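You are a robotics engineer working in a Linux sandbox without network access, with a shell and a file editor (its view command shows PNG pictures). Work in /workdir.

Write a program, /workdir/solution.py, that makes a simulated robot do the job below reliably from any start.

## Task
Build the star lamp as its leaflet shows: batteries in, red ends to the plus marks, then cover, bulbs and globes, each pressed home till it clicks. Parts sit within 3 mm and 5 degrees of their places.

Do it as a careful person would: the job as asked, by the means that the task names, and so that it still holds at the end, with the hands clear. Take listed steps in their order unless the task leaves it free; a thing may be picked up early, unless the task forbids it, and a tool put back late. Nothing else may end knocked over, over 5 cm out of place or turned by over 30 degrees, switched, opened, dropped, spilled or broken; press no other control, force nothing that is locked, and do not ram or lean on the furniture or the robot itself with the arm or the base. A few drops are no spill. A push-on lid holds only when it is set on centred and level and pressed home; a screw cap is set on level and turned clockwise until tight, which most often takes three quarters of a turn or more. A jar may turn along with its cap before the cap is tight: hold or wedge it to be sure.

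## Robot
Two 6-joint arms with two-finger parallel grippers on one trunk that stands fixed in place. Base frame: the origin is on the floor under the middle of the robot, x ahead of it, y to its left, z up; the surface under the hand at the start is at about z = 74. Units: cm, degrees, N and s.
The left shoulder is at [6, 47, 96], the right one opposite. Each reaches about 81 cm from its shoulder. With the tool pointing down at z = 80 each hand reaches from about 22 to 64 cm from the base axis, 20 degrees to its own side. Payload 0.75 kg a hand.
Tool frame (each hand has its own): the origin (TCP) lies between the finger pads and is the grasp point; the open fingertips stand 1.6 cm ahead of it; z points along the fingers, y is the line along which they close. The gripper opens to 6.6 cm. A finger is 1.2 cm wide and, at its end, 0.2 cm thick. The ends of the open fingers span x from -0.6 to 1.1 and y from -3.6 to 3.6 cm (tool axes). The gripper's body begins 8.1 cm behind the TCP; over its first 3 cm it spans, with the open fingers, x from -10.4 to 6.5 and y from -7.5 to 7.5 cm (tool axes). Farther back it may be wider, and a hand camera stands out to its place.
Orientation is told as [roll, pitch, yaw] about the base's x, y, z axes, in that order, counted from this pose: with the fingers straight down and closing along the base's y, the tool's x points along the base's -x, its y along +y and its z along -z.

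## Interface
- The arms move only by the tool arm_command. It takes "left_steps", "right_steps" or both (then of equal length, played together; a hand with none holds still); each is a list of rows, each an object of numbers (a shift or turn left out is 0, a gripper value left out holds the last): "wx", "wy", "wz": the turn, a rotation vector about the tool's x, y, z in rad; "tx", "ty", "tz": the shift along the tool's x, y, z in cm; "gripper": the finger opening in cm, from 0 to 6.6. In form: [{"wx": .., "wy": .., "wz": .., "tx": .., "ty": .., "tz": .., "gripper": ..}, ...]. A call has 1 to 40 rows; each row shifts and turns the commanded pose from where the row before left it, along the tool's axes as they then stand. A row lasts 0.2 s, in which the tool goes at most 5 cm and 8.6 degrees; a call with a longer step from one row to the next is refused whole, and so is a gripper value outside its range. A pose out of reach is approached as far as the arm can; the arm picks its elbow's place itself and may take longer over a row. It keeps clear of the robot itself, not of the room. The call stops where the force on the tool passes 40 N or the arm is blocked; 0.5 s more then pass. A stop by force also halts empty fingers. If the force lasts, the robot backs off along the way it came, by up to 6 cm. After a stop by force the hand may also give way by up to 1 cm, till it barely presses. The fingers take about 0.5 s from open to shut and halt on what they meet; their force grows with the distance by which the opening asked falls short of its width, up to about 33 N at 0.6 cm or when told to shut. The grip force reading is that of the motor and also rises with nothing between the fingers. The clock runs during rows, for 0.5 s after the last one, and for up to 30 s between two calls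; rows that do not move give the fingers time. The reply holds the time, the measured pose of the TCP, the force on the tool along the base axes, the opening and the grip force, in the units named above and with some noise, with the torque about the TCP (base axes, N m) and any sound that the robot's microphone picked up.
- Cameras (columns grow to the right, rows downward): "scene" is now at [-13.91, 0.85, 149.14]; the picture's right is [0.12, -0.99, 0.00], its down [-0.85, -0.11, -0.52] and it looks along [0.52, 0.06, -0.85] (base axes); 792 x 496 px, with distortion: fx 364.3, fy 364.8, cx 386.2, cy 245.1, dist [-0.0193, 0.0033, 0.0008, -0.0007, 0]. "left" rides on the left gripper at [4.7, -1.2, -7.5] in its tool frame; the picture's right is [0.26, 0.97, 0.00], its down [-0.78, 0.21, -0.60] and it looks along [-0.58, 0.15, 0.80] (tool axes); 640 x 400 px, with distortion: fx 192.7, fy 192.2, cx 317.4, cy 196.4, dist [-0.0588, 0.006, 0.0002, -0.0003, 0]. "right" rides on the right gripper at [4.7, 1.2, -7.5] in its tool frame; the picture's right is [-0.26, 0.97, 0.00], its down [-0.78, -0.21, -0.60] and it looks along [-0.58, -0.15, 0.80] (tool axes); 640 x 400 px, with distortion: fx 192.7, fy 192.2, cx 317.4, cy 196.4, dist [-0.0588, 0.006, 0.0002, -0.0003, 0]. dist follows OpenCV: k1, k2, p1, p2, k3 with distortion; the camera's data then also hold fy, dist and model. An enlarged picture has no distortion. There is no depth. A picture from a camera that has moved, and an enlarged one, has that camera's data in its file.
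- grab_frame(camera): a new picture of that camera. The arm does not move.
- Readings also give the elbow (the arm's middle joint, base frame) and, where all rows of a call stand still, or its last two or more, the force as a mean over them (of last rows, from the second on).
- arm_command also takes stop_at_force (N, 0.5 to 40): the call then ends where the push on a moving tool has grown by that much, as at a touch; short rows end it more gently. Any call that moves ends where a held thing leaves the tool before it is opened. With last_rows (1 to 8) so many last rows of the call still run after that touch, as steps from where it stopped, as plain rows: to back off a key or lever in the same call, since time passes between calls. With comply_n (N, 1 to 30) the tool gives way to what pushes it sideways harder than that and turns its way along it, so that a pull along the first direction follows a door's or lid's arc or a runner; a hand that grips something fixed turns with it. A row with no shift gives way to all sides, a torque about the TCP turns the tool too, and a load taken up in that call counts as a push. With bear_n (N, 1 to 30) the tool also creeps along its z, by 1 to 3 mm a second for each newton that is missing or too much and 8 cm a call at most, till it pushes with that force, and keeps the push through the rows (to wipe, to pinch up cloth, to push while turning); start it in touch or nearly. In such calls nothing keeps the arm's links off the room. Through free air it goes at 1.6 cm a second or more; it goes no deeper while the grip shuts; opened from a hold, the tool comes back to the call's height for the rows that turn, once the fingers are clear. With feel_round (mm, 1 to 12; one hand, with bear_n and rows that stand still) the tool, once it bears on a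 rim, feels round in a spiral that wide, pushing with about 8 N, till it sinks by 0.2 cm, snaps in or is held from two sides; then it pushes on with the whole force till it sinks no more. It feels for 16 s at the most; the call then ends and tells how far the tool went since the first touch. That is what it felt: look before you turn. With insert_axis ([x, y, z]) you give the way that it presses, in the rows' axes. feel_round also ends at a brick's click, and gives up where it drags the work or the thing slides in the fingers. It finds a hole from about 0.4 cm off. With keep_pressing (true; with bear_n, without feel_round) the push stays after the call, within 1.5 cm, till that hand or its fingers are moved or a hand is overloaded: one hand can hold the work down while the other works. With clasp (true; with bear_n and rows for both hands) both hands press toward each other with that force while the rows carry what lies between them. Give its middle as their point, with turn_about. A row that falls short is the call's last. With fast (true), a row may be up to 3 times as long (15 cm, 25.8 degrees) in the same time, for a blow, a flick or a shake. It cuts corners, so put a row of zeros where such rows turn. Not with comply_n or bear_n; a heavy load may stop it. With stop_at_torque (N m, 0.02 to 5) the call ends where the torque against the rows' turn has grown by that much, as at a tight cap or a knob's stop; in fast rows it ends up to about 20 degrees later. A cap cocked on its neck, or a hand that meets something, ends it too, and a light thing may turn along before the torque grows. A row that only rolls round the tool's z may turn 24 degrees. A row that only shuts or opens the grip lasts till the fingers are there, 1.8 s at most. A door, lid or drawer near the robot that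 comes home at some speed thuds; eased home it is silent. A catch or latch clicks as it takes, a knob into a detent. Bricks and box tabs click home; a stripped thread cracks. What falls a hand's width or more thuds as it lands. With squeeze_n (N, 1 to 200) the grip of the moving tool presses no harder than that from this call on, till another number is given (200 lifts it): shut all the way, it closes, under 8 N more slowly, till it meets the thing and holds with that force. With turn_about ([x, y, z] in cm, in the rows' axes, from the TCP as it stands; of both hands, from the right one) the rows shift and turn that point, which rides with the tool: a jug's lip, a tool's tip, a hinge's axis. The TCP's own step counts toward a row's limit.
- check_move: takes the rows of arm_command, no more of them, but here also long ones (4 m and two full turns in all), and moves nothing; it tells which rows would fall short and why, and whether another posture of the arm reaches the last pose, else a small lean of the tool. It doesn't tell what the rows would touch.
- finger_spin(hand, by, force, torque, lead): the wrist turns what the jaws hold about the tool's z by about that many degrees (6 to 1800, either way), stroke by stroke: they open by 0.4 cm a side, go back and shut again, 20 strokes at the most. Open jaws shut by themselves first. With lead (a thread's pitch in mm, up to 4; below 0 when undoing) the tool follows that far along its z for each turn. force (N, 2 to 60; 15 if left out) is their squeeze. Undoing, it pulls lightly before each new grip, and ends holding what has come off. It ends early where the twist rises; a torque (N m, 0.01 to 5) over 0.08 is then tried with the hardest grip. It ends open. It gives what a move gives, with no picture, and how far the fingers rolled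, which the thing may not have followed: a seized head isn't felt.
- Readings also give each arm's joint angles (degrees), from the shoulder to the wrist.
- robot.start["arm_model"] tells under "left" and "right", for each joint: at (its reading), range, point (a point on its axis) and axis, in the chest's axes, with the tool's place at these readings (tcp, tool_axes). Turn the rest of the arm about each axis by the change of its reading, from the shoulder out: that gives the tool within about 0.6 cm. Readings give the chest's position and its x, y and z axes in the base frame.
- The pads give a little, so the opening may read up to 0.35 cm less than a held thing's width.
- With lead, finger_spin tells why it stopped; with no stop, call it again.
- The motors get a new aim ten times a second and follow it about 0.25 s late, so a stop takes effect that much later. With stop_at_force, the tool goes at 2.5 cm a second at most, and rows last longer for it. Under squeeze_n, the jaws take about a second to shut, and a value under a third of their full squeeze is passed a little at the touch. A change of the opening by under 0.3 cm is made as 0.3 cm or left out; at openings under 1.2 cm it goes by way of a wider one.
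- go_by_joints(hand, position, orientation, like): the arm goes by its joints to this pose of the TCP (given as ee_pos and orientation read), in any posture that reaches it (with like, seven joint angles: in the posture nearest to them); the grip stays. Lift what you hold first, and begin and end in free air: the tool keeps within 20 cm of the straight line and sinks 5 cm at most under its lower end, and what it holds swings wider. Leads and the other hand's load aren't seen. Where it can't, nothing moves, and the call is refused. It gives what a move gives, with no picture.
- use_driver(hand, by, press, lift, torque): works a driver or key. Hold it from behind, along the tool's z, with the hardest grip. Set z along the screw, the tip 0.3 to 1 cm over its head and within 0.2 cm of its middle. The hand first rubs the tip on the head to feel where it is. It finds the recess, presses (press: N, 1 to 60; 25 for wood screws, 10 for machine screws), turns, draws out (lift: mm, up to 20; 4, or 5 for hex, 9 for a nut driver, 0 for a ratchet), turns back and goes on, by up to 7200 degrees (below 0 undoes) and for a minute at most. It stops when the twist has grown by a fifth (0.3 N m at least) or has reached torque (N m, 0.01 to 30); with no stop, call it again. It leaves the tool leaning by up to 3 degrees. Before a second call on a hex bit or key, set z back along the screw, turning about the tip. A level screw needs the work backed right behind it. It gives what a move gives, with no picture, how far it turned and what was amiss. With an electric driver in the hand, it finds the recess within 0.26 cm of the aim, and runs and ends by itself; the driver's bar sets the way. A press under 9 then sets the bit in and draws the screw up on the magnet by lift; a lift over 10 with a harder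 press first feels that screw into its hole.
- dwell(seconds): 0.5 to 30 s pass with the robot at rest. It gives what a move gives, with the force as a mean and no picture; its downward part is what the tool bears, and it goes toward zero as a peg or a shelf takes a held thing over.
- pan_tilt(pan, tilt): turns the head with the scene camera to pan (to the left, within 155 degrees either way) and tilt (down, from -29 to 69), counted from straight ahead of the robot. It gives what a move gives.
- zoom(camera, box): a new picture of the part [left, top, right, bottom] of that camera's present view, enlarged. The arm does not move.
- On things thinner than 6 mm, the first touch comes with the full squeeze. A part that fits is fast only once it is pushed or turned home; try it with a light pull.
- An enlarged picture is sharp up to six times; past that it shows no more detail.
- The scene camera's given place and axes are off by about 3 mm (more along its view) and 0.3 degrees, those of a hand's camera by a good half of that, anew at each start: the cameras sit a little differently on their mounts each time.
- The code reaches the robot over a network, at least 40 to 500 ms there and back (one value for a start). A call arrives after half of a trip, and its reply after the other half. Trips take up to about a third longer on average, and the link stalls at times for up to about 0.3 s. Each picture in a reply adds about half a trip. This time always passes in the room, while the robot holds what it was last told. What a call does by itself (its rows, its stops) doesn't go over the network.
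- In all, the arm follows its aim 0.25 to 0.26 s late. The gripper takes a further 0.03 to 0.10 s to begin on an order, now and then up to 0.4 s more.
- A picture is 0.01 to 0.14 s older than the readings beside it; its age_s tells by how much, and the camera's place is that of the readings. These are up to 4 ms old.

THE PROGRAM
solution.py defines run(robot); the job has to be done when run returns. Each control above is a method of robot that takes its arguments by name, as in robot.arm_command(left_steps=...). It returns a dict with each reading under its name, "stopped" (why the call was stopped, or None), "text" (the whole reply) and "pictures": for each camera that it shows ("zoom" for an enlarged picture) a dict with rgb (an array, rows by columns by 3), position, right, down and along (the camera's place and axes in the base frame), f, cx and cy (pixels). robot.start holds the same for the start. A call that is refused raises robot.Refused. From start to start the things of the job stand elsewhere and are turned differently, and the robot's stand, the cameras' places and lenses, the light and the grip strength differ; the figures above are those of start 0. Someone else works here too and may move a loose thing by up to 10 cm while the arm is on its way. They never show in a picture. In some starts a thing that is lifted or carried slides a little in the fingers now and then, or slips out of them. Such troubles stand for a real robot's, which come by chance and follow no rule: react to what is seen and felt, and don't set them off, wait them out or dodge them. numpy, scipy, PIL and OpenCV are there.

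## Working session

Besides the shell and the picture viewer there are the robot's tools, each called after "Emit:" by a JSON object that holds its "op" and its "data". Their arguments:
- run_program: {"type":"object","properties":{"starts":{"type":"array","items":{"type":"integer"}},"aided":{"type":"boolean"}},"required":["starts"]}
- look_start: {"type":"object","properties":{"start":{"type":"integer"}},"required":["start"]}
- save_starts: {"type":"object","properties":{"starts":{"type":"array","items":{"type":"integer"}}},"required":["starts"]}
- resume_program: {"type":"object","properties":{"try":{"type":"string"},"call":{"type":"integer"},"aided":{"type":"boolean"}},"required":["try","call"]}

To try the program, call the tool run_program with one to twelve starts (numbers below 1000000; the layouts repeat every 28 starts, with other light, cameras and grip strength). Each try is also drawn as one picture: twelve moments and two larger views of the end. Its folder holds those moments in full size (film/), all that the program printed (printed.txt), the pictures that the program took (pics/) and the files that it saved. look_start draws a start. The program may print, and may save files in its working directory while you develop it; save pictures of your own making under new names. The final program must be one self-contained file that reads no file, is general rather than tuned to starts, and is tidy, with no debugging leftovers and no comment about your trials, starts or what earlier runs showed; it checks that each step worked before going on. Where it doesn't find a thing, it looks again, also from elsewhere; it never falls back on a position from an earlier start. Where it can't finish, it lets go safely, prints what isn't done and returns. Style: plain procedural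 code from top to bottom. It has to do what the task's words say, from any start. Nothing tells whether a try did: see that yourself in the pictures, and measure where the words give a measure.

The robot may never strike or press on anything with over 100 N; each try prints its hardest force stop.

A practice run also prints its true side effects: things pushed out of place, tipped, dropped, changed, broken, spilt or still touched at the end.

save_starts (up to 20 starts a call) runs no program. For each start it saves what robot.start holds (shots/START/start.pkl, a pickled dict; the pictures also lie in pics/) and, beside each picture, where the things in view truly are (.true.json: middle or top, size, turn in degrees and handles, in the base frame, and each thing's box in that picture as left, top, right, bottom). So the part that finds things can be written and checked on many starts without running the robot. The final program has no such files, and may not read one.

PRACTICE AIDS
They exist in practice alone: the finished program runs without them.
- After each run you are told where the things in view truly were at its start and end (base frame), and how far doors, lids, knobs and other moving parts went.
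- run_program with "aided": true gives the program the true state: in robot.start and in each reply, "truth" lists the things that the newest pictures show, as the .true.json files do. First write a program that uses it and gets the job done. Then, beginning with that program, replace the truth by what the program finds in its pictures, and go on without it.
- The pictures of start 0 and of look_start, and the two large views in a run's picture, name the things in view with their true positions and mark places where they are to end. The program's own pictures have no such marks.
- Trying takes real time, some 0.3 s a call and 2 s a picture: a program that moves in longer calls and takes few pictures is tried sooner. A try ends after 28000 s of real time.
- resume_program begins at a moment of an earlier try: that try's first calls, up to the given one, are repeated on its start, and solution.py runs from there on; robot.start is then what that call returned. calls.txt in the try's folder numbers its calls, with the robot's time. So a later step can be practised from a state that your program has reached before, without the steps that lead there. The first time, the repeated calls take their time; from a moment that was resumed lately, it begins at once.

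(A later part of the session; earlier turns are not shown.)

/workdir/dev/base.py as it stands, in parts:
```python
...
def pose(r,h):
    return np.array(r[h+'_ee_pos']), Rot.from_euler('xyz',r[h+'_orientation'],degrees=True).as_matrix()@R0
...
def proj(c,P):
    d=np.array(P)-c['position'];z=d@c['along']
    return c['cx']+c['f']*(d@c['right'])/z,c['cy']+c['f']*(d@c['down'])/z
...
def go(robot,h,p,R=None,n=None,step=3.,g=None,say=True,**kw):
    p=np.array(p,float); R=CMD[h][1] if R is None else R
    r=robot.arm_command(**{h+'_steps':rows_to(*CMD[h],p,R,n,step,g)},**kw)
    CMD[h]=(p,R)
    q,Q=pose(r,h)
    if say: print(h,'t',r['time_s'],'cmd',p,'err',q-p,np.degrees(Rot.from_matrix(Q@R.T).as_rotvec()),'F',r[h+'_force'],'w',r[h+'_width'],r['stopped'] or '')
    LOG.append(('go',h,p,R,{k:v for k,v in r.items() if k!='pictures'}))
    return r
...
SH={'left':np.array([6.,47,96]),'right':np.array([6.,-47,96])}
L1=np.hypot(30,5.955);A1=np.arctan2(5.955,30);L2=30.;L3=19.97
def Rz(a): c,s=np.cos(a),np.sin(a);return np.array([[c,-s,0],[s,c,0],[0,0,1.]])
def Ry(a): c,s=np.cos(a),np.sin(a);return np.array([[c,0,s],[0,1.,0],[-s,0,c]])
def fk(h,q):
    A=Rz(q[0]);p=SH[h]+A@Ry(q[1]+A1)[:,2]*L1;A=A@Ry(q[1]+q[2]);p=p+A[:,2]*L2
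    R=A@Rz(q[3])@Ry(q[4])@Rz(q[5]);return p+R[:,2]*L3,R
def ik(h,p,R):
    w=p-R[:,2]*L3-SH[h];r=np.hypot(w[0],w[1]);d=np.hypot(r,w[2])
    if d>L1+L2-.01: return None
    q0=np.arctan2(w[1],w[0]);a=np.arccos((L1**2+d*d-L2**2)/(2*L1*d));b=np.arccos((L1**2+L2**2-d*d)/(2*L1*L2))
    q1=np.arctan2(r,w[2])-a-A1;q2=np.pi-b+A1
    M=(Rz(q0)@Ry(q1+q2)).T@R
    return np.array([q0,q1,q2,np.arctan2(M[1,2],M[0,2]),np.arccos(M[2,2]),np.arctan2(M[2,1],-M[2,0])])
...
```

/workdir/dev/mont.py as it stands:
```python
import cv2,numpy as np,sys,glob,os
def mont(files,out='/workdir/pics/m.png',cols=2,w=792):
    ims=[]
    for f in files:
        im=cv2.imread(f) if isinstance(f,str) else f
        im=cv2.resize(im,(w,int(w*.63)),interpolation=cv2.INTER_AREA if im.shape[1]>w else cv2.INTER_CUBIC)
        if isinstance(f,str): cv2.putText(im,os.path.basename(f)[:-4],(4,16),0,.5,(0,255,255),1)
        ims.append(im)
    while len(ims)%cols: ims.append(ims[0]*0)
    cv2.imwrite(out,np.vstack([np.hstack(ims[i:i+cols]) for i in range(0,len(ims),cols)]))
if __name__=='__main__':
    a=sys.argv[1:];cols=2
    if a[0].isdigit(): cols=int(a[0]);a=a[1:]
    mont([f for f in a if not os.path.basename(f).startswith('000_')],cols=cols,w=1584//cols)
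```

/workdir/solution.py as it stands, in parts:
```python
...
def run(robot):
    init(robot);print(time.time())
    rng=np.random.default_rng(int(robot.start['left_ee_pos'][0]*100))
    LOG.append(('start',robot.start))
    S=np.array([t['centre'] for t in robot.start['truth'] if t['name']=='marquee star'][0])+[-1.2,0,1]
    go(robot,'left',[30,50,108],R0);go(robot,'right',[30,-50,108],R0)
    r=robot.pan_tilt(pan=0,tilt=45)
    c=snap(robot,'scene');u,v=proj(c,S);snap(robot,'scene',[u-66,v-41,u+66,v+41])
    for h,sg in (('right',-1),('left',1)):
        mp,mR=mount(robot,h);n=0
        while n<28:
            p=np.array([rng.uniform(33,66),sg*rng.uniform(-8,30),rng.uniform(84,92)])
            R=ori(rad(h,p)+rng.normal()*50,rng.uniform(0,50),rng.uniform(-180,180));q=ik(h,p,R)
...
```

View /workdir/pics/m.png

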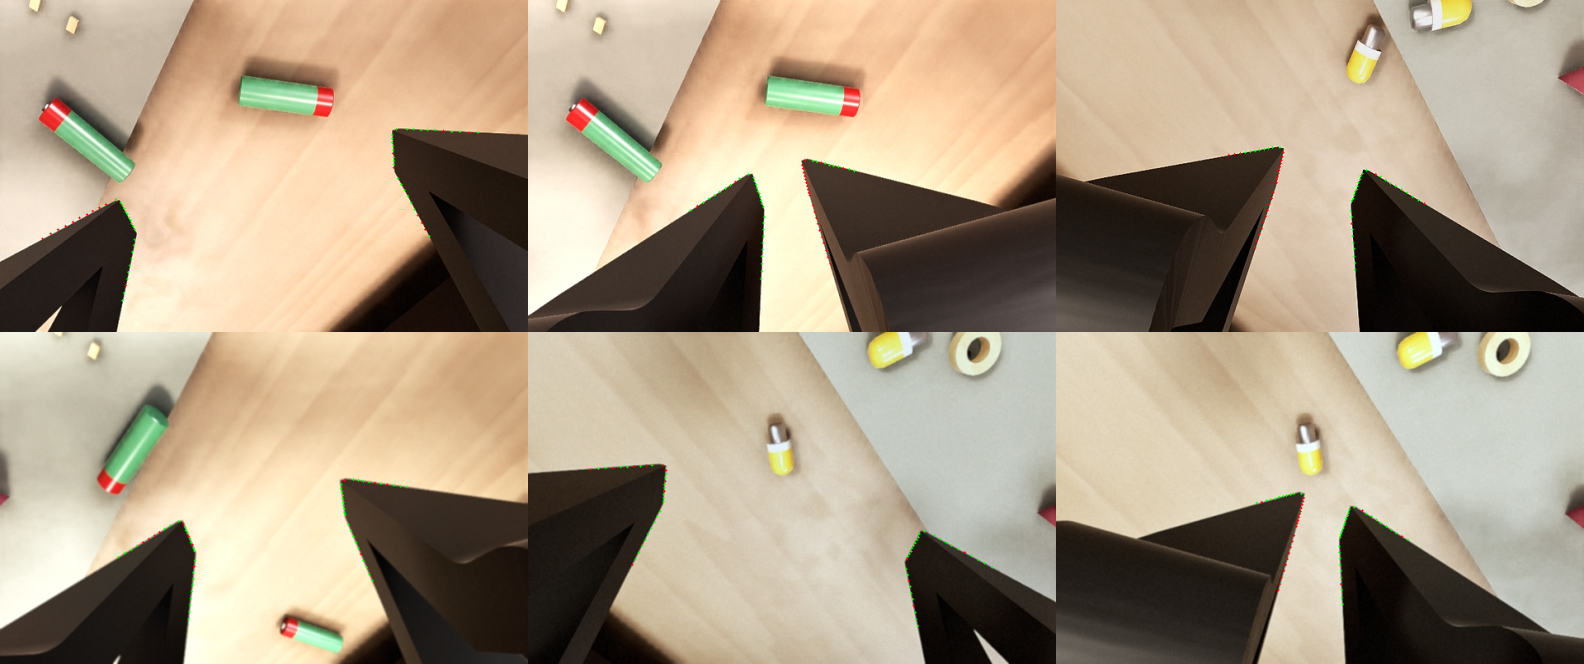

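```bash
cd /workdir; cat > dev/vis.py <<'E'
import numpy as np,cv2
from numpy.linalg import norm,inv
from scipy.spatial.transform import Rotation as Rot
def unit(v): return v/np.maximum(norm(v,axis=-1,keepdims=True),1e-9)
def frame(p=(0,0,0),R=np.eye(3)):
    T=np.eye(4);T[:3,:3]=R;T[:3,3]=p;return T
def twist(x): return frame(x[:3],Rot.from_rotvec(x[3:6]).as_matrix())
def untwist(T): return np.r_[T[:3,3],Rot.from_matrix(T[:3,:3]).as_rotvec()]
def apply(T,P): return P@T[:3,:3].T+T[:3,3]
def pixels(pic,P):
    return P[...,:2]/np.maximum(P[...,2:],.5)*pic['f']+[pic['cx'],pic['cy']]
def sample(img,uv):
    return cv2.remap(img,uv[...,0].astype(np.float32),uv[...,1].astype(np.float32),cv2.INTER_LINEAR,borderMode=cv2.BORDER_REPLICATE)
def prep(c):
    return dict(f=c['f'],cx=c['cx'],cy=c['cy'],rgb=c['rgb'],img=cv2.GaussianBlur(c['rgb'].astype(np.float32),(0,0),.8),T=frame(c['position'],Rot.from_matrix(np.array([c['right'],c['down'],c['along']]).T).as_matrix()))
def find_edges(img,uv,n,colour,reach,least=14):
    s=np.arange(-reach-2,reach+2.01,.5)
    v=np.einsum('ijk,ik->ij',sample(img,uv[:,None]+s[None,:,None]*n[:,None]),colour)
    g=v[:,6:]-v[:,:-6];s=s[3:-3]
    k=np.clip(np.argmax(g*(1-.4*(s/reach)**2),1),1,len(s)-2);i=np.arange(len(k))
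    a,b,c=g[i,k-1],g[i,k],g[i,k+1]
    ok=(b>least)&(b>=a)&(b>=c)
    return s[k]+.25*(c-a)/np.maximum(2*b-a-c,1e-3)*ok,ok
def lathe(profile,n=32):
    a=np.linspace(0,2*np.pi,n,endpoint=False)
    return np.array([[r*np.cos(t),r*np.sin(t),z] for r,z in profile for t in a])
def outline(pic,T,pts,colour,step=6):
    uv=pixels(pic,apply(T,pts));k=cv2.convexHull(uv.astype(np.float32),returnPoints=False)[:,0];k=np.r_[k,k[0]]
    d=np.diff(uv[k],axis=0);s=np.r_[0,np.cumsum(norm(d,axis=1))]
    at=np.linspace(0,s[-1],int(np.clip(s[-1]/step,12,90)),endpoint=False)+s[-1]/200
    P=np.stack([np.interp(at,s,pts[k,j]) for j in range(3)],1)
    n=unit(d[np.searchsorted(s,at)-1])[:,::-1]*[1,-1]
    return P,n,np.tile(colour,(len(P),1))
def segment(pic,T,a,b,side,colour,step=7):
    uv=pixels(pic,apply(T,np.array([a,b])));m=int(np.clip(norm(uv[1]-uv[0])/step,2,24))
    P=a+np.outer((np.arange(m)+.8)/(m+.6),b-a);A=apply(T,np.array([a,b]));mid=A[np.argmax(A[:,2])]
    nn=np.cross(A[0],A[1]);n=unit(nn[:2])*np.sign(nn@(T[:3,:3]@side))
    return P,np.tile(n,(m,1)),np.tile(colour,(m,1))
def covered(pic,uv,solid,margin):
    hull=cv2.convexHull(pixels(pic,solid).astype(np.float32))[:,0]
    n=unit(np.roll(hull,-1,0)-hull)[:,::-1]*[1,-1]
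    return (uv@n.T-(hull*n).sum(1)).max(1)<margin
def join(edges): return [np.concatenate(e) for e in zip(*edges)]
def keep(e,m): return [a[m] for a in e]
def fingers(w):
    half=np.array([[-.135,0,1.6],[.865,0,1.6],[-.135,.18,1.6],[.865,.18,1.6],[-1.8,.3,-3],[1.7,.3,-3],[-1.8,2.5,-3],[1.75,2.5,-3],[-2,3.6,-4.2],[2.1,3.6,-4.2],[-2.4,.4,-6],[2.2,.4,-6]])+[0,w/2,0]
    return [half,half*[1,-1,1]]
G=np.array([0,1.,0]);B=np.array([0,0,1.]);UP=np.array([0,0,1.])
SP=dict(Ro=12.5,Ri=6.13,rt=.35,hr=.56,bx=3.08,by=2.63,Rs=8.,rs=1.,hs=1.,H=2.7,ch=.12)
def star_edges(pic,T,m=SP,hide=()):
    eye=inv(T)[:3,3];a=np.radians(np.arange(10)*36);dirs=np.c_[np.cos(a),np.sin(a),0*a]
    out=dirs*np.tile([m['Ro'],m['Ri']],5)[:,None];E=[];K=[]
    n0=unit(np.cross(out[1]-out[0],UP));inn=out*(1-m['rt']/(n0@out[0]))
    def add(e,k): E.append(e);K.append(np.full(len(e[0]),k))
    for i in range(10):
        j=(i+1)%10;n=unit(np.cross(out[j]-out[i],UP))
        z=m['hr']*((eye-inn[i])@n>0)
        add(segment(pic,T,inn[i]+z*UP,inn[j]+z*UP,-n,B),0)
        if (eye-out[i])@n<0: add(segment(pic,T,out[i]+m['hr']*UP,out[j]+m['hr']*UP,n,B),1)
    c=np.array([[1,1,0],[-1,1,0],[-1,-1,0],[1,-1,0]])*[m['bx'],m['by'],0]
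    for i in range(4): add(segment(pic,T,c[i],c[i-1],c[i]+c[i-1],G),2)
    socks=[lathe([(m['rs'],0),(m['rs'],m['hs']-m['ch']),(m['rs']-m['ch'],m['hs'])])+d*m['Rs'] for d in dirs[::2]]
    for s in socks: add(outline(pic,T,s,G),3)
    e=join(E)+[np.concatenate(K)];uv=pixels(pic,apply(T,e[0]));ok=np.ones(len(uv),bool)
    for s in socks: ok&=(e[3]==3)|~covered(pic,uv,apply(T,s),3)
    for s in hide: ok&=~covered(pic,uv,s,4)
    return keep(e,ok)
def fit(views,x,spread,reaches):
    """views: (pic, place(x)->T, edges(pic,T))"""
    x0=np.array(x,float);x=x0.copy();W=np.diag(1/np.array(spread,float)**2) if np.ndim(spread)==1 else inv(spread)
    for reach in reaches:
        obs=[];total=0
        for pic,place,edges in views:
            T=place(x);P,n,col=edges(pic,T)[:3];C=apply(T,P);uv=pixels(pic,C)
            m=(C[:,2]>1)&(uv>4).all(1)&(uv<np.array(pic['img'].shape[1::-1])-5).all(1);total+=m.sum()
            if not m.any(): continue
            P,n,col,uv=keep((P,n,col,uv),m);d,ok=find_edges(pic['img'],uv,n,col,reach)
            obs.append((pic,place,P[ok],n[ok],(uv+n*d[:,None])[ok]))
        res=lambda x:np.concatenate([[]]+[((pixels(pic,apply(place(x),P))-q)*n).sum(1) for pic,place,P,n,q in obs])
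        r=res(x);J=np.stack([(res(x+h)-r)/1e-5 for h in np.eye(len(x))*1e-5],1);dx=np.zeros(len(x))
        for k in (1,.6,.4,.3,.25):
            sg=max(reach*k*.6,.8);w=1/(1+((r+J@dx)/sg)**2)**2/max(sg,2)**2
            H=J.T@(J*w[:,None])+W;dx=np.linalg.solve(H,-J.T@(w*r)-W@(x-x0))
        x=x+dx
    return x,inv(H),int((np.abs(r+J@dx)<1.5).sum()),int(total)
def draw(pic,T,e,im=None,col=(0,255,0)):
    if im is None: im=pic['rgb'][...,::-1].copy()
    for u in pixels(pic,apply(T,e[0])):
        if np.abs(u).max()<3000: cv2.circle(im,tuple(np.round(u*8).astype(int).tolist()),8,col,-1,cv2.LINE_AA,3)
    return im
E
cat > dev/calib_data.py <<'E'
import sys;sys.path.insert(0,'/workdir/dev')
from base import *
from vis import *
from mont import mont
MO={(0,'right'):[-0.12,-0.02,0.34],(0,'left'):[-0.23,0.08,-0.08],(1,'right'):[0.15,-0.25,-0.04],(1,'left'):[0.17,-0.18,-0.25]}
D=[]
for s in (0,1):
    L=pickle.load(open(f'runs/007_start{s}/log.pkl','rb'));k=0;st=L[0][1];prev={}
    for i,e in enumerate(L):
        if e[0]=='go': r=e[4];ge=e
        if e[0]=='pic':
            if 2<=k<30 or 36<=k<64:
                h=e[1];pic=prep(e[2]);mo=inv(frame(*pose(st,h)))@prep(st['pictures'][h])['T']
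                tool=pic['T']@inv(mo);mo[:3,3]+=MO[s,h]
                tr=[t['centre'] for t in L[i+1][4]['truth'] if t['name']=='marquee star']
                c=[54.92,0,77.6] if s==1 or (k<6) else [55.42,5,77.6]
                D.append(dict(s=s,h=h,k=k,pic=pic,mo=mo,tool=tool,star=frame(c),q=ik(h,tool[:3,3],tool[:3,:3]),qc=ik(h,ge[2],ge[3]),F=r[h+'_force']))
            k+=1
def fit_one(d,tool,reaches,spread=[1,1,1,.07,.07,.07]):
    hide=[apply(inv(d['mo']),f) for f in fingers(6.59)];ed=lambda pic,T:star_edges(pic,T,hide=hide)
    place=lambda x:inv(tool@twist(x)@d['mo'])@d['star']
    x,C,good,tot=fit([(d['pic'],place,ed)],np.zeros(6),spread,reaches)
    return dict(true=tool@twist(x),C=C,good=good,tot=tot,T=place(x),e=ed(d['pic'],place(x)))
if __name__=='__main__':
  for d in D:
    best=None
    for roll in (-.08,0,.08):
      for pit in (0,.04):
        q=d['q']+[0,pit*.2,pit*.3,0,pit*.5,roll];o=fit_one(d,frame(*fk(d['h'],q)),(30,24,18,12,8,5,3,3))
        if best is None or o['good']>best['good']: best=o
    d.update(best);x=untwist(inv(d['tool'])@d['true'])
    print(d['s'],d['h'][0],d['k'],d['good'],d['tot'],x[:3],np.degrees(x[3:]),np.sqrt(np.diag(d['C']))[:3]) if d['s']==1 else 0
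  pickle.dump(D,open('/tmp/D.pkl','wb'))
  mont([draw(d['pic'],d['T'],d['e']) for d in D[56:65]],cols=3,w=528)
E
time python3 dev/calib_data.py
```

```text
1 r 2 124 275 [-0.19  0.71 -0.37] [-0.76  0.86  2.68] [0.17 0.12 0.14]
1 r 3 70 128 [-0.24 -0.17 -0.49] [-1.   -1.21  2.26] [0.18 0.15 0.18]
1 r 4 121 291 [ 0.29 -0.11 -0.03] [ 1.61 -1.08  1.87] [0.19 0.19 0.17]
1 r 5 104 184 [ 0.23 -0.34  0.28] [ 0.24 -0.99  2.93] [0.24 0.15 0.31]
1 r 6 103 201 [-0.57 -0.16 -0.1 ] [ 0.02 -0.95  2.58] [0.19 0.07 0.15]
1 r 7 81 152 [-0.65  0.02 -0.15] [-0.8  -0.52  2.3 ] [0.11 0.16 0.23]
1 r 8 35 62 [-0.16  0.27 -0.19] [-0.85  0.43  3.46] [0.36 0.46 0.59]
1 r 9 117 240 [0.39 0.19 0.04] [-1.18  1.66  2.34] [0.23 0.2  0.22]
1 r 10 122 275 [-0.23 -0.55 -0.34] [ 0.97 -0.53  2.79] [0.14 0.07 0.13]
1 r 11 60 104 [-0.24  0.12 -0.09] [-1.21  0.54  2.27] [0.25 0.41 0.59]
1 r 12 164 262 [-0.03 -0.2   0.25] [-1.39  0.47  2.79] [0.09 0.06 0.07]
1 r 13 102 190 [-0.53  0.08 -0.22] [-1.09 -0.48  3.12] [0.11 0.18 0.18]
1 r 14 142 230 [-0.14  0.19  0.14] [-0.61 -1.1   2.45] [0.14 0.11 0.11]
1 r 15 150 307 [-0.16 -0.58 -0.34] [ 0.49 -1.14  2.87] [0.13 0.08 0.12]
1 r 16 131 272 [-0.48 -0.04 -0.11] [-0.99 -0.37  3.08] [0.1  0.08 0.09]
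1 r 17 144 260 [-0.2   0.33  0.07] [-0.73  1.03  2.46] [0.1  0.11 0.14]
1 r 18 148 325 [-0.77 -0.17  0.36] [0.8  0.35 3.53] [0.16 0.17 0.19]
1 r 19 140 260 [-0.14 -0.42 -0.06] [-0.51  0.2   3.31] [0.12 0.08 0.1 ]
1 r 20 130 215 [0.13 0.15 0.04] [ 1.15 -0.91  2.75] [0.23 0.17 0.2 ]
1 r 21 133 272 [0.45 0.46 0.21] [-1.22  0.81  2.94] [0.13 0.17 0.17]
1 r 22 113 214 [-0.47 -0.09 -0.36] [-2.   -0.67  1.8 ] [0.16 0.21 0.19]
1 r 23 77 140 [-0.31 -0.27 -0.28] [-0.65 -0.94  2.78] [0.15 0.2  0.22]
1 r 24 130 242 [-0.03  0.23  0.25] [-0.17  1.11  2.66] [0.07 0.08 0.18]
1 r 25 42 72 [-0.48  0.14 -0.28] [-1.02 -0.85  2.39] [0.26 0.46 0.44]
1 r 26 72 134 [-0.35  0.3   0.09] [-2.46  0.24  1.56] [0.2  0.19 0.28]
1 r 27 82 155 [-0.38  0.36  0.12] [-0.54  1.12  2.71] [0.15 0.17 0.15]
1 r 28 139 264 [-0.   -0.19  0.45] [-0.14 -1.53  2.81] [0.15 0.1  0.21]
1 r 29 84 155 [-0.3   0.56 -0.02] [-1.93 -0.58  2.2 ] [0.17 0.12 0.23]
1 l 36 112 172 [-0.13 -0.38  0.23] [0.69 2.49 1.64] [0.13 0.19 0.21]
1 l 37 99 146 [0.04 0.12 0.45] [0.76 0.27 2.31] [0.22 0.17 0.22]
1 l 38 63 125 [-0.84  0.31  0.72] [-0.51  2.24  0.91] [0.33 0.15 0.39]
1 l 39 116 224 [ 0.02  0.62 -0.09] [ 2.83  2.35 -0.12] [0.16 0.12 0.26]
1 l 40 180 313 [-0.06 -0.57  0.28] [-0.65 -1.02  1.97] [0.04 0.06 0.07]
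1 l 41 83 132 [-0.09  0.37 -0.03] [0.79 2.35 1.5 ] [0.31 0.25 0.41]
1 l 42 156 274 [-0.18 -0.26  0.47] [ 0.87 -2.7   0.67] [0.16 0.08 0.13]
1 l 43 155 269 [-0.51  0.55  0.42] [0.99 3.32 0.33] [0.14 0.12 0.13]
1 l 44 109 211 [-1.12 -0.26  0.26] [0.99 1.25 1.67] [0.13 0.15 0.17]
1 l 45 145 239 [0.16 0.02 0.48] [-1.39  0.34  1.95] [0.11 0.07 0.07]
1 l 46 104 172 [-0.44  0.48  0.32] [-1.86  1.5   1.09] [0.12 0.1  0.25]
1 l 47 97 149 [-0.18 -0.38  0.2 ] [ 1.22 -1.53  2.15] [0.12 0.2  0.23]
1 l 48 92 137 [-0.46  0.16  0.61] [-2.88 -0.9   0.55] [0.13 0.14 0.3 ]
1 l 49 90 164 [-0.34  0.31  0.6 ] [1.99 0.6  1.4 ] [0.2  0.18 0.32]
1 l 50 60 97 [-0.17 -0.53  0.36] [-0.94 -1.63  1.78] [0.31 0.27 0.35]
1 l 51 201 384 [ 0.45  0.24 -0.21] [1.28 2.88 0.13] [0.12 0.14 0.14]
1 l 52 157 251 [-0.21 -0.39  0.2 ] [ 0.55 -2.66  0.92] [0.1  0.05 0.09]
1 l 53 162 299 [-0.2  -0.11  0.54] [-1.3   1.73  1.25] [0.03 0.05 0.08]
1 l 54 110 174 [-0.47  0.05  0.69] [ 0.12 -2.42  0.98] [0.17 0.13 0.15]
1 l 55 13 31 [-0.17  0.23  0.07] [-1.91 -0.65 -0.05] [0.64 0.45 0.75]
1 l 56 109 155 [-0.31 -0.4   0.19] [ 1.76 -1.9   1.33] [0.14 0.19 0.27]
1 l 57 161 259 [-0.46  0.86 -0.09] [1.41 1.31 1.67] [0.18 0.18 0.14]
1 l 58 133 213 [-0.33  0.45  0.35] [-2.61 -0.21  0.99] [0.17 0.09 0.16]
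1 l 59 136 238 [ 0.61 -0.06  0.55] [-2.42  0.43  1.9 ] [0.09 0.05 0.13]
1 l 60 142 298 [-0.06  0.49  0.61] [-0.12 -3.15  0.89] [0.14 0.12 0.11]
1 l 61 122 271 [-0.57  1.21  1.51] [ 1.07 -1.57  0.51] [0.14 0.08 0.21]
1 l 62 83 129 [-0.15 -0.22  0.34] [ 0.21 -1.31  1.99] [0.16 0.28 0.26]
1 l 63 99 158 [0.17 0.92 0.09] [-0.2   2.02  1.38] [0.28 0.15 0.52]
real	0m25.098s
user	0m24.042s
sys	0m1.181s
```

View /workdir/pics/m.png

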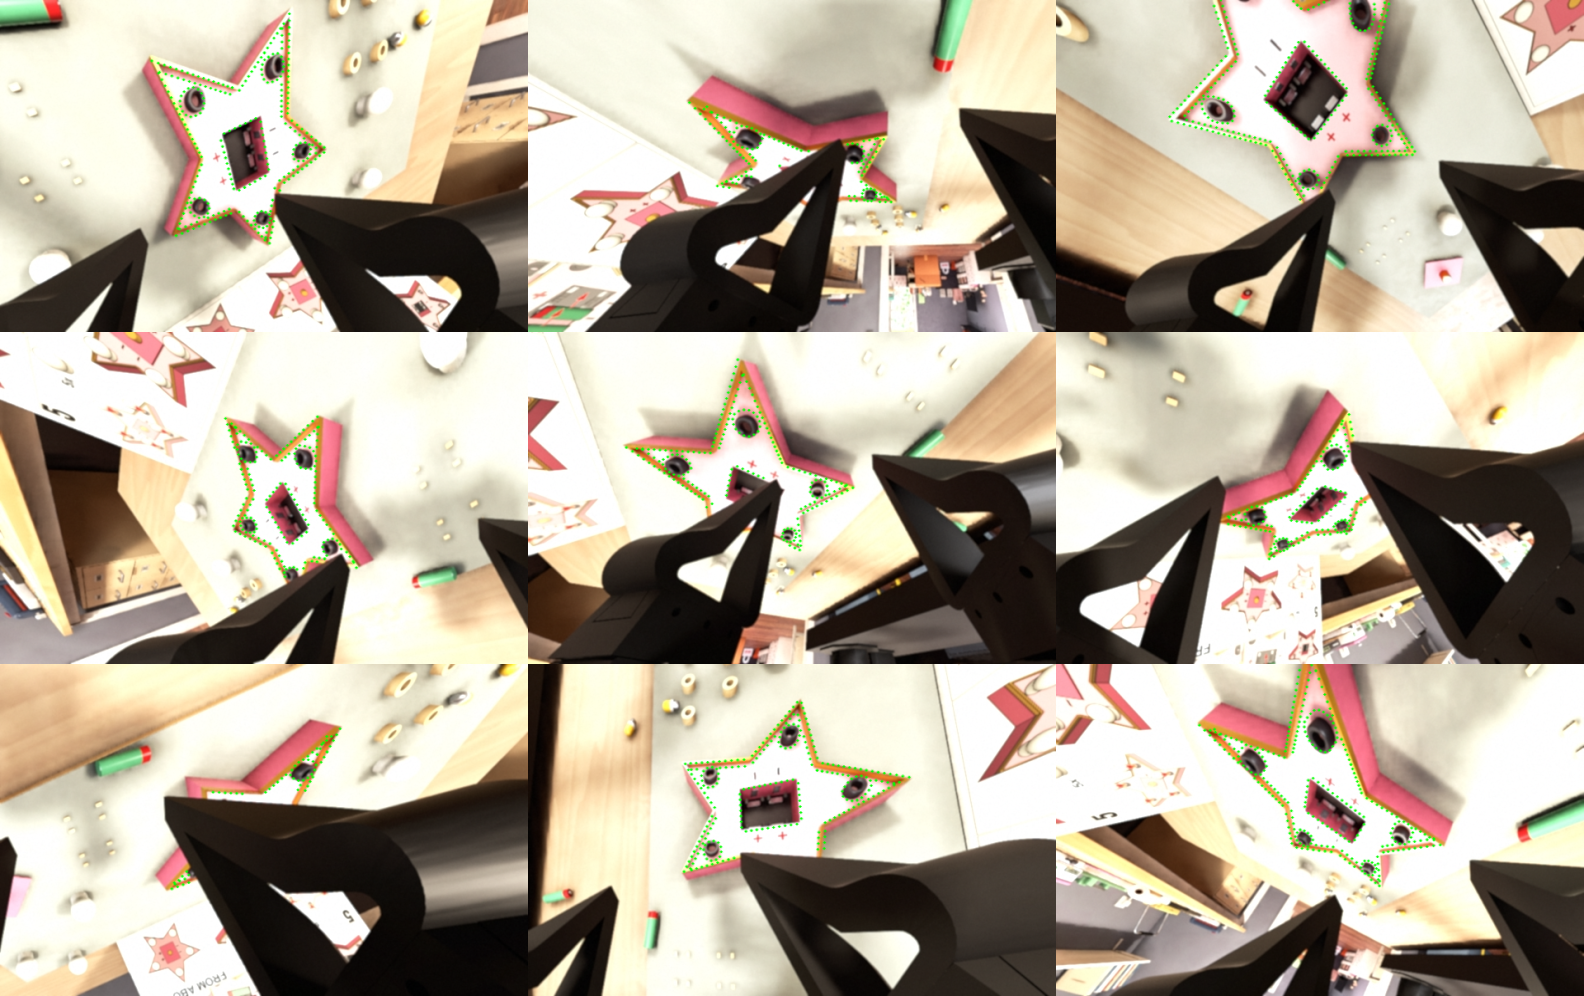

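```bash
cd /workdir; cat > /tmp/c.py <<'E'
import sys;sys.path.insert(0,'/workdir/dev')
from base import *
from vis import *
import vis
D=pickle.load(open('/tmp/D.pkl','rb'));D=[d for d in D if d['good']>100]
m=dict(SP);keys=list(m)
for it in range(5):
    H=np.eye(len(keys))*25;g=np.zeros(len(keys));RS={k:[] for k in range(4)};BB=[]
    for d in D:
        pic=d['pic'];T=d['T'];hide=[apply(inv(d['mo']),f) for f in fingers(6.59)]
        P,n,col,K=star_edges(pic,T,m,hide);uv=pixels(pic,apply(T,P));ok=(uv>6).all(1)&(uv<[633,390]).all(1);P,n,col,K,uv=keep((P,n,col,K,uv),ok)
        s,ok=find_edges(pic['img'],uv,n,col,4);P,n,K,uv,s=keep((P,n,K,uv,s),ok)
        J=[((pixels(pic,apply(T@twist(h),P))-uv)*n).sum(1)/1e-5 for h in np.eye(6)*1e-5]+[-np.ones(len(s))]
        Jm=[]
        for k in keys:
            P2,n2,_,K2=star_edges(pic,T,dict(m,**{k:m[k]+.01}),hide);uv2=pixels(pic,apply(T,P2))
            dist=norm(uv[:,None]-uv2[None],axis=2)+100*(K[:,None]!=K2[None])+50*(1-n@n2.T);j=dist.argmin(1)
            Jm.append(np.where(dist.min(1)<4,((uv2[j]-uv)*n).sum(1),0)/.01)
        J=np.array(J).T;Jm=np.array(Jm).T;x=np.zeros(7)
        for _ in range(4):
            r=s-J@x;w=1/(1+(r/1.2)**2)**2;A=J.T@(J*w[:,None]);x=np.linalg.solve(A,J.T@(w*s))
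        Bm=J.T@(Jm*w[:,None]);H+=Jm.T@(Jm*w[:,None])-Bm.T@np.linalg.solve(A,Bm);g+=Jm.T@(w*r)
        d['T']=T@twist(x[:6]);BB.append((d['s']*2+(d['h']=='left'),x[6]))
        for k in RS: RS[k]+=list(r[K==k])
    dx=np.linalg.solve(H,g);m={k:round(float(m[k]+v),3) for k,v in zip(keys,dx)};m['Rs']=m['Rs']
    BB=np.array(BB);print(m,[np.round([np.median(v),np.median(np.abs(v))],2).tolist() for v in RS.values()],[round(np.median(BB[BB[:,0]==i,1]),2) for i in range(4)])
E
python3 /tmp/c.py
```

```text
{'Ro': 12.392, 'Ri': 6.135, 'rt': 0.341, 'hr': 0.534, 'bx': 3.051, 'by': 2.603, 'Rs': 7.951, 'rs': 0.966, 'hs': 1.015, 'H': 2.7, 'ch': 0.151} [[-0.01, 0.23], [0.06, 0.27], [-0.04, 0.2], [-0.24, 0.61]] [np.float64(0.55), np.float64(0.43), np.float64(0.8), np.float64(0.64)]
{'Ro': 12.464, 'Ri': 6.189, 'rt': 0.329, 'hr': 0.525, 'bx': 3.062, 'by': 2.613, 'Rs': 7.969, 'rs': 0.927, 'hs': 1.032, 'H': 2.7, 'ch': 0.168} [[-0.03, 0.17], [0.09, 0.24], [0.04, 0.19], [-0.31, 0.56]] [np.float64(0.41), np.float64(0.31), np.float64(0.74), np.float64(0.51)]
{'Ro': 11.281, 'Ri': 5.604, 'rt': 0.329, 'hr': 0.491, 'bx': 2.785, 'by': 2.378, 'Rs': 7.17, 'rs': 0.838, 'hs': 1.046, 'H': 2.7, 'ch': 0.252} [[-0.01, 0.16], [0.1, 0.24], [0.04, 0.19], [-0.17, 0.35]] [np.float64(0.3), np.float64(0.2), np.float64(0.6), np.float64(0.39)]
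{'Ro': 13.541, 'Ri': 6.798, 'rt': 0.486, 'hr': 0.69, 'bx': 3.496, 'by': 2.981, 'Rs': 8.52, 'rs': 1.025, 'hs': 1.13, 'H': 2.7, 'ch': 0.105} [[-0.54, 0.91], [0.41, 0.53], [0.38, 0.44], [-0.35, 0.66]] [np.float64(-0.01), np.float64(-0.02), np.float64(-0.17), np.float64(0.05)]
{'Ro': 9.69, 'Ri': 4.82, 'rt': 0.609, 'hr': 0.615, 'bx': 2.466, 'by': 2.17, 'Rs': 5.882, 'rs': 0.846, 'hs': 1.029, 'H': 2.7, 'ch': 0.21} [[0.22, 0.51], [-0.25, 0.85], [-2.45, 2.45], [-0.08, 0.87]] [np.float64(-0.29), np.float64(-0.03), np.float64(-0.16), np.float64(-0.2)]
```

```bash
cd /workdir; sed -i "s/socks=\[lathe(\[(m\['rs'\],0)/socks=[lathe([(m['rb'],0)/; s/Rs=8.,rs=1.,/Rs=8.,rb=.9,rs=.9,/" dev/vis.py; sed -i "s/keys=list(m)/keys=[k for k in m if k not in('Ro','H')]/; s/m={k:round(float(m\[k\]+v),3) for k,v in zip(keys,dx)}/m.update({k:round(float(m[k]+v),3) for k,v in zip(keys,dx)})/; s/range(5):/range(6):/" /tmp/c.py; python3 /tmp/c.py; python3 -c "
import cv2,numpy as np
a=cv2.imread('runs/006_start0/pics/009_zoom.png')[270:397,520:640];b=cv2.imread('runs/006_start0/pics/019_zoom.png')[20:147,0:120];c=cv2.imread('runs/004_start0/pics/010_zoom.png')[371:498,80:200]
cv2.imwrite('pics/m.png',cv2.resize(np.hstack([a,b,c]),None,fx=4,fy=4,interpolation=cv2.INTER_CUBIC))"
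```

```text
{'Ro': 12.5, 'Ri': 6.186, 'rt': 0.332, 'hr': 0.527, 'bx': 3.066, 'by': 2.615, 'Rs': 7.976, 'rb': 0.89, 'rs': 0.899, 'hs': 1.005, 'H': 2.7, 'ch': 0.164} [[-0.13, 0.25], [0.07, 0.27], [-0.04, 0.21], [0.27, 0.71]] [np.float64(0.46), np.float64(0.38), np.float64(0.7), np.float64(0.59)]
{'Ro': 12.5, 'Ri': 6.202, 'rt': 0.334, 'hr': 0.52, 'bx': 3.064, 'by': 2.614, 'Rs': 7.948, 'rb': 0.891, 'rs': 0.905, 'hs': 1.001, 'H': 2.7, 'ch': 0.173} [[-0.08, 0.19], [0.07, 0.22], [0.0, 0.18], [0.09, 0.33]] [np.float64(0.24), np.float64(0.15), np.float64(0.55), np.float64(0.36)]
{'Ro': 12.5, 'Ri': 6.21, 'rt': 0.329, 'hr': 0.521, 'bx': 3.064, 'by': 2.615, 'Rs': 7.947, 'rb': 0.893, 'rs': 0.904, 'hs': 0.999, 'H': 2.7, 'ch': 0.174} [[-0.04, 0.16], [0.04, 0.2], [-0.0, 0.17], [0.02, 0.22]] [np.float64(0.21), np.float64(0.11), np.float64(0.53), np.float64(0.33)]
{'Ro': 12.5, 'Ri': 6.213, 'rt': 0.326, 'hr': 0.523, 'bx': 3.065, 'by': 2.617, 'Rs': 7.948, 'rb': 0.893, 'rs': 0.904, 'hs': 0.995, 'H': 2.7, 'ch': 0.171} [[-0.01, 0.15], [0.03, 0.19], [-0.0, 0.17], [-0.0, 0.19]] [np.float64(0.19), np.float64(0.09), np.float64(0.47), np.float64(0.31)]
{'Ro': 12.5, 'Ri': 6.213, 'rt': 0.324, 'hr': 0.525, 'bx': 3.065, 'by': 2.617, 'Rs': 7.95, 'rb': 0.893, 'rs': 0.903, 'hs': 0.992, 'H': 2.7, 'ch': 0.167} [[-0.0, 0.15], [0.02, 0.19], [-0.02, 0.16], [-0.01, 0.19]] [np.float64(0.18), np.float64(0.09), np.float64(0.49), np.float64(0.3)]
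{'Ro': 12.5, 'Ri': 6.214, 'rt': 0.323, 'hr': 0.526, 'bx': 3.065, 'by': 2.618, 'Rs': 7.951, 'rb': 0.893, 'rs': 0.903, 'hs': 0.988, 'H': 2.7, 'ch': 0.165} [[-0.0, 0.15], [0.02, 0.19], [-0.01, 0.16], [-0.01, 0.19]] [np.float64(0.18), np.float64(0.09), np.float64(0.49), np.float64(0.3)]
```

View /workdir/pics/m.png

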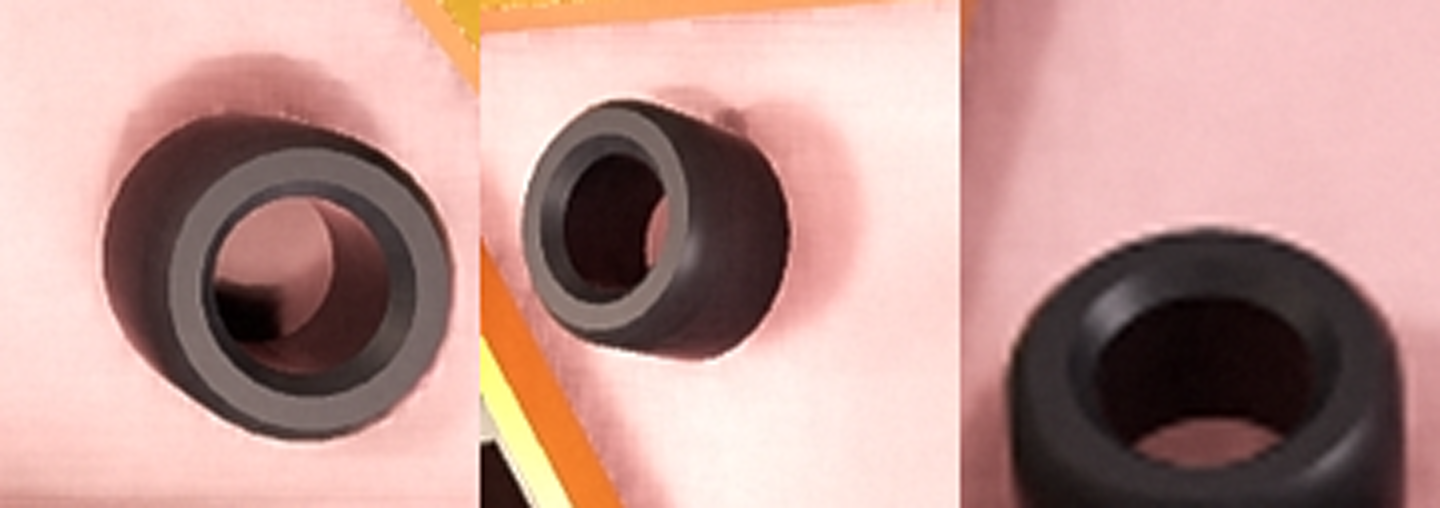

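```bash
cd /workdir; sed -i "s/^SP=.*/SP=dict(Ro=12.5,Ri=6.214,rt=.323,hr=.526,bx=3.065,by=2.618,Rs=7.95,rb=.9,rs=.9,hs=.99,H=2.7,ch=.165)/" dev/vis.py; python3 dev/calib_data.py | awk '{print $4"/"$5}' | tr '\n' ' '; cat > dev/kin.py <<'E'
import sys;sys.path.insert(0,'/workdir/dev')
from base import *
from vis import *
def chain(h,q):
    A=Rz(q[0]);s=SH[h];y=A[:,1];e=s+A@Ry(q[1]+A1)[:,2]*L1;A=A@Ry(q[1]+q[2]);w=e+A[:,2]*L2
    A4=A@Rz(q[3]);R=A4@Ry(q[4])@Rz(q[5]);p=w+R[:,2]*L3
    return np.array([s,s,e,w,w,w]),np.array([[0,0,1],y,y,A[:,2],A4[:,1],R[:,2]]),p,R
def jac(h,q):
    o,a,p,R=chain(h,q);return np.vstack([np.cross(a,p-o).T,a.T])
def grav(h,q):
    o,a,p,R=chain(h,q)
    M=[(1,.8,o[1]+.7*(o[2]-o[1])),(2,.8,o[2]+.35*(o[3]-o[2])),(3,.35,o[2]+.85*(o[3]-o[2])),(4,.4,o[3]+R[:,2]*4.5),(5,.65,o[3]+R[:,2]*11-R[:,0]*1.2)]
    return np.array([sum(np.cross(c-o[j],[0,0,-m*.0981])@a[j] for k,m,c in M if k>=j) for j in range(6)])
E
cat > /tmp/d.py <<'E'
import sys;sys.path.insert(0,'/workdir/dev')
from kin import *
import matplotlib;matplotlib.use('Agg');import matplotlib.pyplot as plt
E
python3 /tmp/d.py; cat > /tmp/d.py <<'E'
import sys;sys.path.insert(0,'/workdir/dev')
from kin import *
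D=pickle.load(open('/tmp/D.pkl','rb'));D=[d for d in D if d['good']>80 and d['good']>.6*d['tot']];print(len(D))
for d in D:
    d['x']=untwist(inv(d['tool'])@d['true']);R=d['tool'][:3,:3];J=jac(d['h'],d['q']);d['J']=np.vstack([R.T@J[:3],R.T@J[3:]]);d['tau']=grav(d['h'],d['q']);d['i']=2*d['s']+(d['h']=='left')
    d['W']=np.linalg.cholesky(inv(d['C']*.1+np.diag([.02]*3+[.0005]*3)**2)).T
def run(name,feat,show=True):
    A=[];b=[]
    for d in D:
        F=feat(d);blk=np.zeros((6,4*F.shape[1]));blk[:,d['i']*F.shape[1]:][:,:F.shape[1]]=F;d['A']=blk
        A.append(d['W']@blk);b.append(d['W']@d['x'])
    w=np.ones(len(D))
    for _ in range(6):
        AA=np.vstack([a*k for a,k in zip(A,w)]);x=np.linalg.solve(AA.T@AA+np.eye(AA.shape[1])/.05**2,AA.T@np.concatenate([v*k for v,k in zip(b,w)]))
        e=np.array([norm(a@x-v) for a,v in zip(A,b)]);w=1/np.sqrt(1+(e/np.median(e)/1.5)**2)
    r=np.array([d['x']-d['A']@x for d in D]);print(name,'chi',np.median(e).round(1),'res',1.48*np.median(np.abs(r[:,:3]),0),np.degrees(1.48*np.median(np.abs(r[:,3:]),0)))
    if show: print(np.degrees(x.reshape(4,-1)))
    return r
I=np.eye(6)
run('off',lambda d:d['J'],0)
run('off+sag',lambda d:np.c_[d['J'],(d['J']*d['tau'])[:,1:]])
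run('off+sag+mount',lambda d:np.c_[d['J'],(d['J']*d['tau'])[:,1:],I[:,3:5],I[:,:3]*10],0)
run('off+sag+sign',lambda d:np.c_[d['J'],(d['J']*d['tau'])[:,1:],(d['J']*np.tanh(d['tau']/.02))[:,3:]])
run('off+sag+dir',lambda d:np.c_[d['J'],(d['J']*d['tau'])[:,1:],(d['J']*np.clip((d['qc']-d['q'])/.004,-1,1))])
E
python3 /tmp/d.py
```

```text
156/277 97/130 174/289 142/191 131/193 109/153 49/64 169/244 164/277 82/110 202/269 136/191 176/225 200/306 184/271 182/251 222/324 176/257 169/218 184/271 147/217 101/142 195/241 53/74 98/138 125/157 212/277 122/161 135/179 134/154 74/126 150/222 255/310 109/131 221/266 206/269 131/214 184/235 142/173 127/147 118/136 114/175 82/100 266/380 195/251 219/300 146/171 14/30 130/156 193/260 174/215 176/236 176/293 148/261 103/127 130/161 98
off chi 6.8 res [0.15 0.1  0.1 ] [0.27 0.25 0.14]
off+sag chi 6.4 res [0.12 0.1  0.1 ] [0.26 0.25 0.12]
[[-1.72  0.77 -0.39  3.89  2.1   0.66 -0.02 -0.13 -0.46 -0.07 -0.82]
 [ 0.45 -0.02 -1.13 -1.94 -0.62 -0.73 -0.02  0.3  -0.07 -0.36  0.37]
 [-0.4   0.09 -0.66  1.72 -0.04  1.29 -0.02  0.12 -0.11  0.18 -1.85]
 [-0.82  0.06  1.08  2.83 -0.74 -1.11  0.01 -0.22 -0.28  0.25 -1.51]]
off+sag+mount chi 4.2 res [0.07 0.09 0.08] [0.25 0.23 0.11]
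off+sag+sign chi 6.2 res [0.12 0.1  0.1 ] [0.25 0.27 0.14]
[[-1.74  0.83 -0.58  3.93  2.12  0.62 -0.03 -0.09 -0.02  0.05  0.67 -0.14 -0.08 -0.07]
 [ 0.45  0.02 -1.23 -1.95 -0.61 -0.72 -0.02  0.32  0.12 -0.48  1.75 -0.07  0.03 -0.07]
 [-0.39  0.11 -0.74  1.68 -0.05  1.33 -0.02  0.14  0.28 -0.2  -0.67 -0.14  0.11 -0.05]
 [-0.81  0.06  1.04  2.84 -0.76 -1.11  0.01 -0.21 -0.08  0.13 -6.7  -0.07  0.06  0.22]]
off+sag+dir chi 5.9 res [0.12 0.08 0.09] [0.28 0.21 0.13]
[[-1.72  1.35 -1.53  3.92  2.08  0.64 -0.08  0.11 -0.51 -0.14 -2.25 -0.03  0.05  0.06 -0.05  0.    0.02]
 [ 0.43 -0.09 -1.02 -1.96 -0.63 -0.73 -0.01  0.27 -0.07 -0.25  0.46 -0.03 -0.04 -0.04  0.03  0.04 -0.  ]
 [-0.41  0.21 -0.48  1.73 -0.09  1.25 -0.03  0.09 -0.14  0.33 -2.35 -0.04  0.03 -0.02 -0.02  0.01  0.07]
 [-0.82  0.22  1.51  2.91 -0.87 -1.12  0.   -0.31 -0.2  -0.01 -1.65 -0.09 -0.04 -0.12 -0.21 -0.21 -0.07]]Traceback (most recent call last):
  File "/tmp/d.py", line 3, in <module>
    import matplotlib;matplotlib.use('Agg');import matplotlib.pyplot as plt
    ^^^^^^^^^^^^^^^^^
ModuleNotFoundError: No module named 'matplotlib'
```

```bash
cd /workdir; python3 - <<'E'
s=open('/tmp/d.py').read().split("run('off',")[0]
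s+='''
def sc(d):
    R=d['tool'][:3,:3];c=(d['tool']@d['mo'])[:3,3];return np.r_[R.T@(c-d['star'][:3,3]),0,0,0]
def w(d):
    R=d['tool'][:3,:3];return np.vstack([R.T,np.zeros((3,3))])*10
run('off+sag+scale',lambda d:np.c_[d['J'],(d['J']*d['tau'])[:,1:5],sc(d)/57.3*100])
run('off+sag+mount+scale',lambda d:np.c_[d['J'],(d['J']*d['tau'])[:,1:5],I[:,3:5],I[:,:3]*10,sc(d)/57.3*100])
run('off+sag+mount+world+scale',lambda d:np.c_[d['J'],(d['J']*d['tau'])[:,1:5],I[:,3:5],I[:,:3]*10,w(d),sc(d)/57.3*100])
run('off+mount+sin',lambda d:np.c_[d['J'],(d['J']*np.sin(d['q']))[:,1:],(d['J']*np.cos(d['q']))[:,1:],I[:,3:5],I[:,:3]*10],0)
run('off+mount+dir',lambda d:np.c_[d['J'],(d['J']*np.clip((d['qc']-d['q'])/.004,-1,1)),I[:,3:5],I[:,:3]*10])
'''
exec(s)
E
```

```text
98
off+sag+scale chi 5.2 res [0.08 0.09 0.09] [0.32 0.26 0.14]
[[-1.74  0.08  0.36  3.95  1.98  0.62  0.   -0.2  -0.07  0.09 -0.32]
 [ 0.44 -0.33 -0.5  -1.95 -0.65 -0.73 -0.    0.19  0.02 -0.27 -0.13]
 [-0.45 -0.68  0.34  1.75 -0.14  1.23  0.01  0.01  0.08  0.32 -0.35]
 [-0.9  -0.63  1.48  2.92 -1.   -1.27  0.02 -0.15 -0.04  0.16 -0.55]]
off+sag+mount+scale chi 3.6 res [0.07 0.06 0.08] [0.24 0.23 0.13]
[[-1.73  0.29  0.16  3.92  2.03  0.66 -0.   -0.18 -0.19  0.02 -0.12  0.1  -0.23 -0.03 -0.54 -0.32]
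 [ 0.42 -0.27 -0.2  -1.9  -0.67 -0.79  0.    0.11 -0.01 -0.13  0.08 -0.14  0.17 -0.32 -0.38 -0.16]
 [-0.44  0.1  -0.56  1.7   0.13  1.27 -0.01  0.09 -0.21 -0.29 -0.04 -0.13 -0.2   0.33 -1.05 -0.2 ]
 [-0.91  0.23  0.45  2.98 -0.84 -1.31 -0.01 -0.06 -0.28  0.03 -0.12 -0.11 -0.56  0.22 -0.68 -0.27]]
off+sag+mount+world+scale chi 3.1 res [0.06 0.05 0.07] [0.21 0.17 0.12]
[[-1.39 -0.07  0.26  3.93  1.96  0.91  0.   -0.12 -0.23 -0.01 -0.15  0.1  -0.35 -0.01 -0.37  2.23 -0.9  -0.31 -0.24]
 [ 0.26  0.02  0.   -1.9  -0.67 -0.9  -0.01 -0.02 -0.13 -0.07  0.08 -0.14  0.21 -0.36 -0.06 -0.27  1.56  0.35 -0.23]
 [-0.49  0.6  -0.53  1.73 -0.01  1.21 -0.02  0.03  0.01 -0.11 -0.02 -0.15 -0.14  0.34 -0.12 -0.77 -0.44  2.51 -0.25]
 [-0.87  0.23  0.25  3.   -1.05 -1.29 -0.01  0.06  0.03  0.2  -0.08 -0.2  -0.49  0.28  0.23  0.2  -0.7   1.91 -0.22]]
off+mount+sin chi 4.2 res [0.07 0.08 0.08] [0.24 0.22 0.14]
off+mount+dir chi 4.3 res [0.09 0.08 0.1 ] [0.26 0.23 0.13]
[[-1.73  0.32 -0.86  3.97  2.08  0.63 -0.03 -0.02  0.02 -0.1  -0.04  0.01 -0.13  0.12 -0.64 -0.21  0.57]
 [ 0.43 -0.08  0.07 -1.87 -0.6  -0.78 -0.    0.02 -0.01 -0.05  0.02 -0.    0.06 -0.15 -0.01 -0.33 -0.36]
 [-0.44  0.12 -0.35  1.7   0.17  1.23 -0.    0.   -0.01 -0.06 -0.01 -0.   -0.03 -0.14 -0.4   0.29 -0.55]
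 [-0.91  0.26  0.04  3.03 -0.8  -1.34 -0.03 -0.   -0.01 -0.06 -0.03 -0.08 -0.11 -0.05 -0.91  0.37 -0.05]]
```

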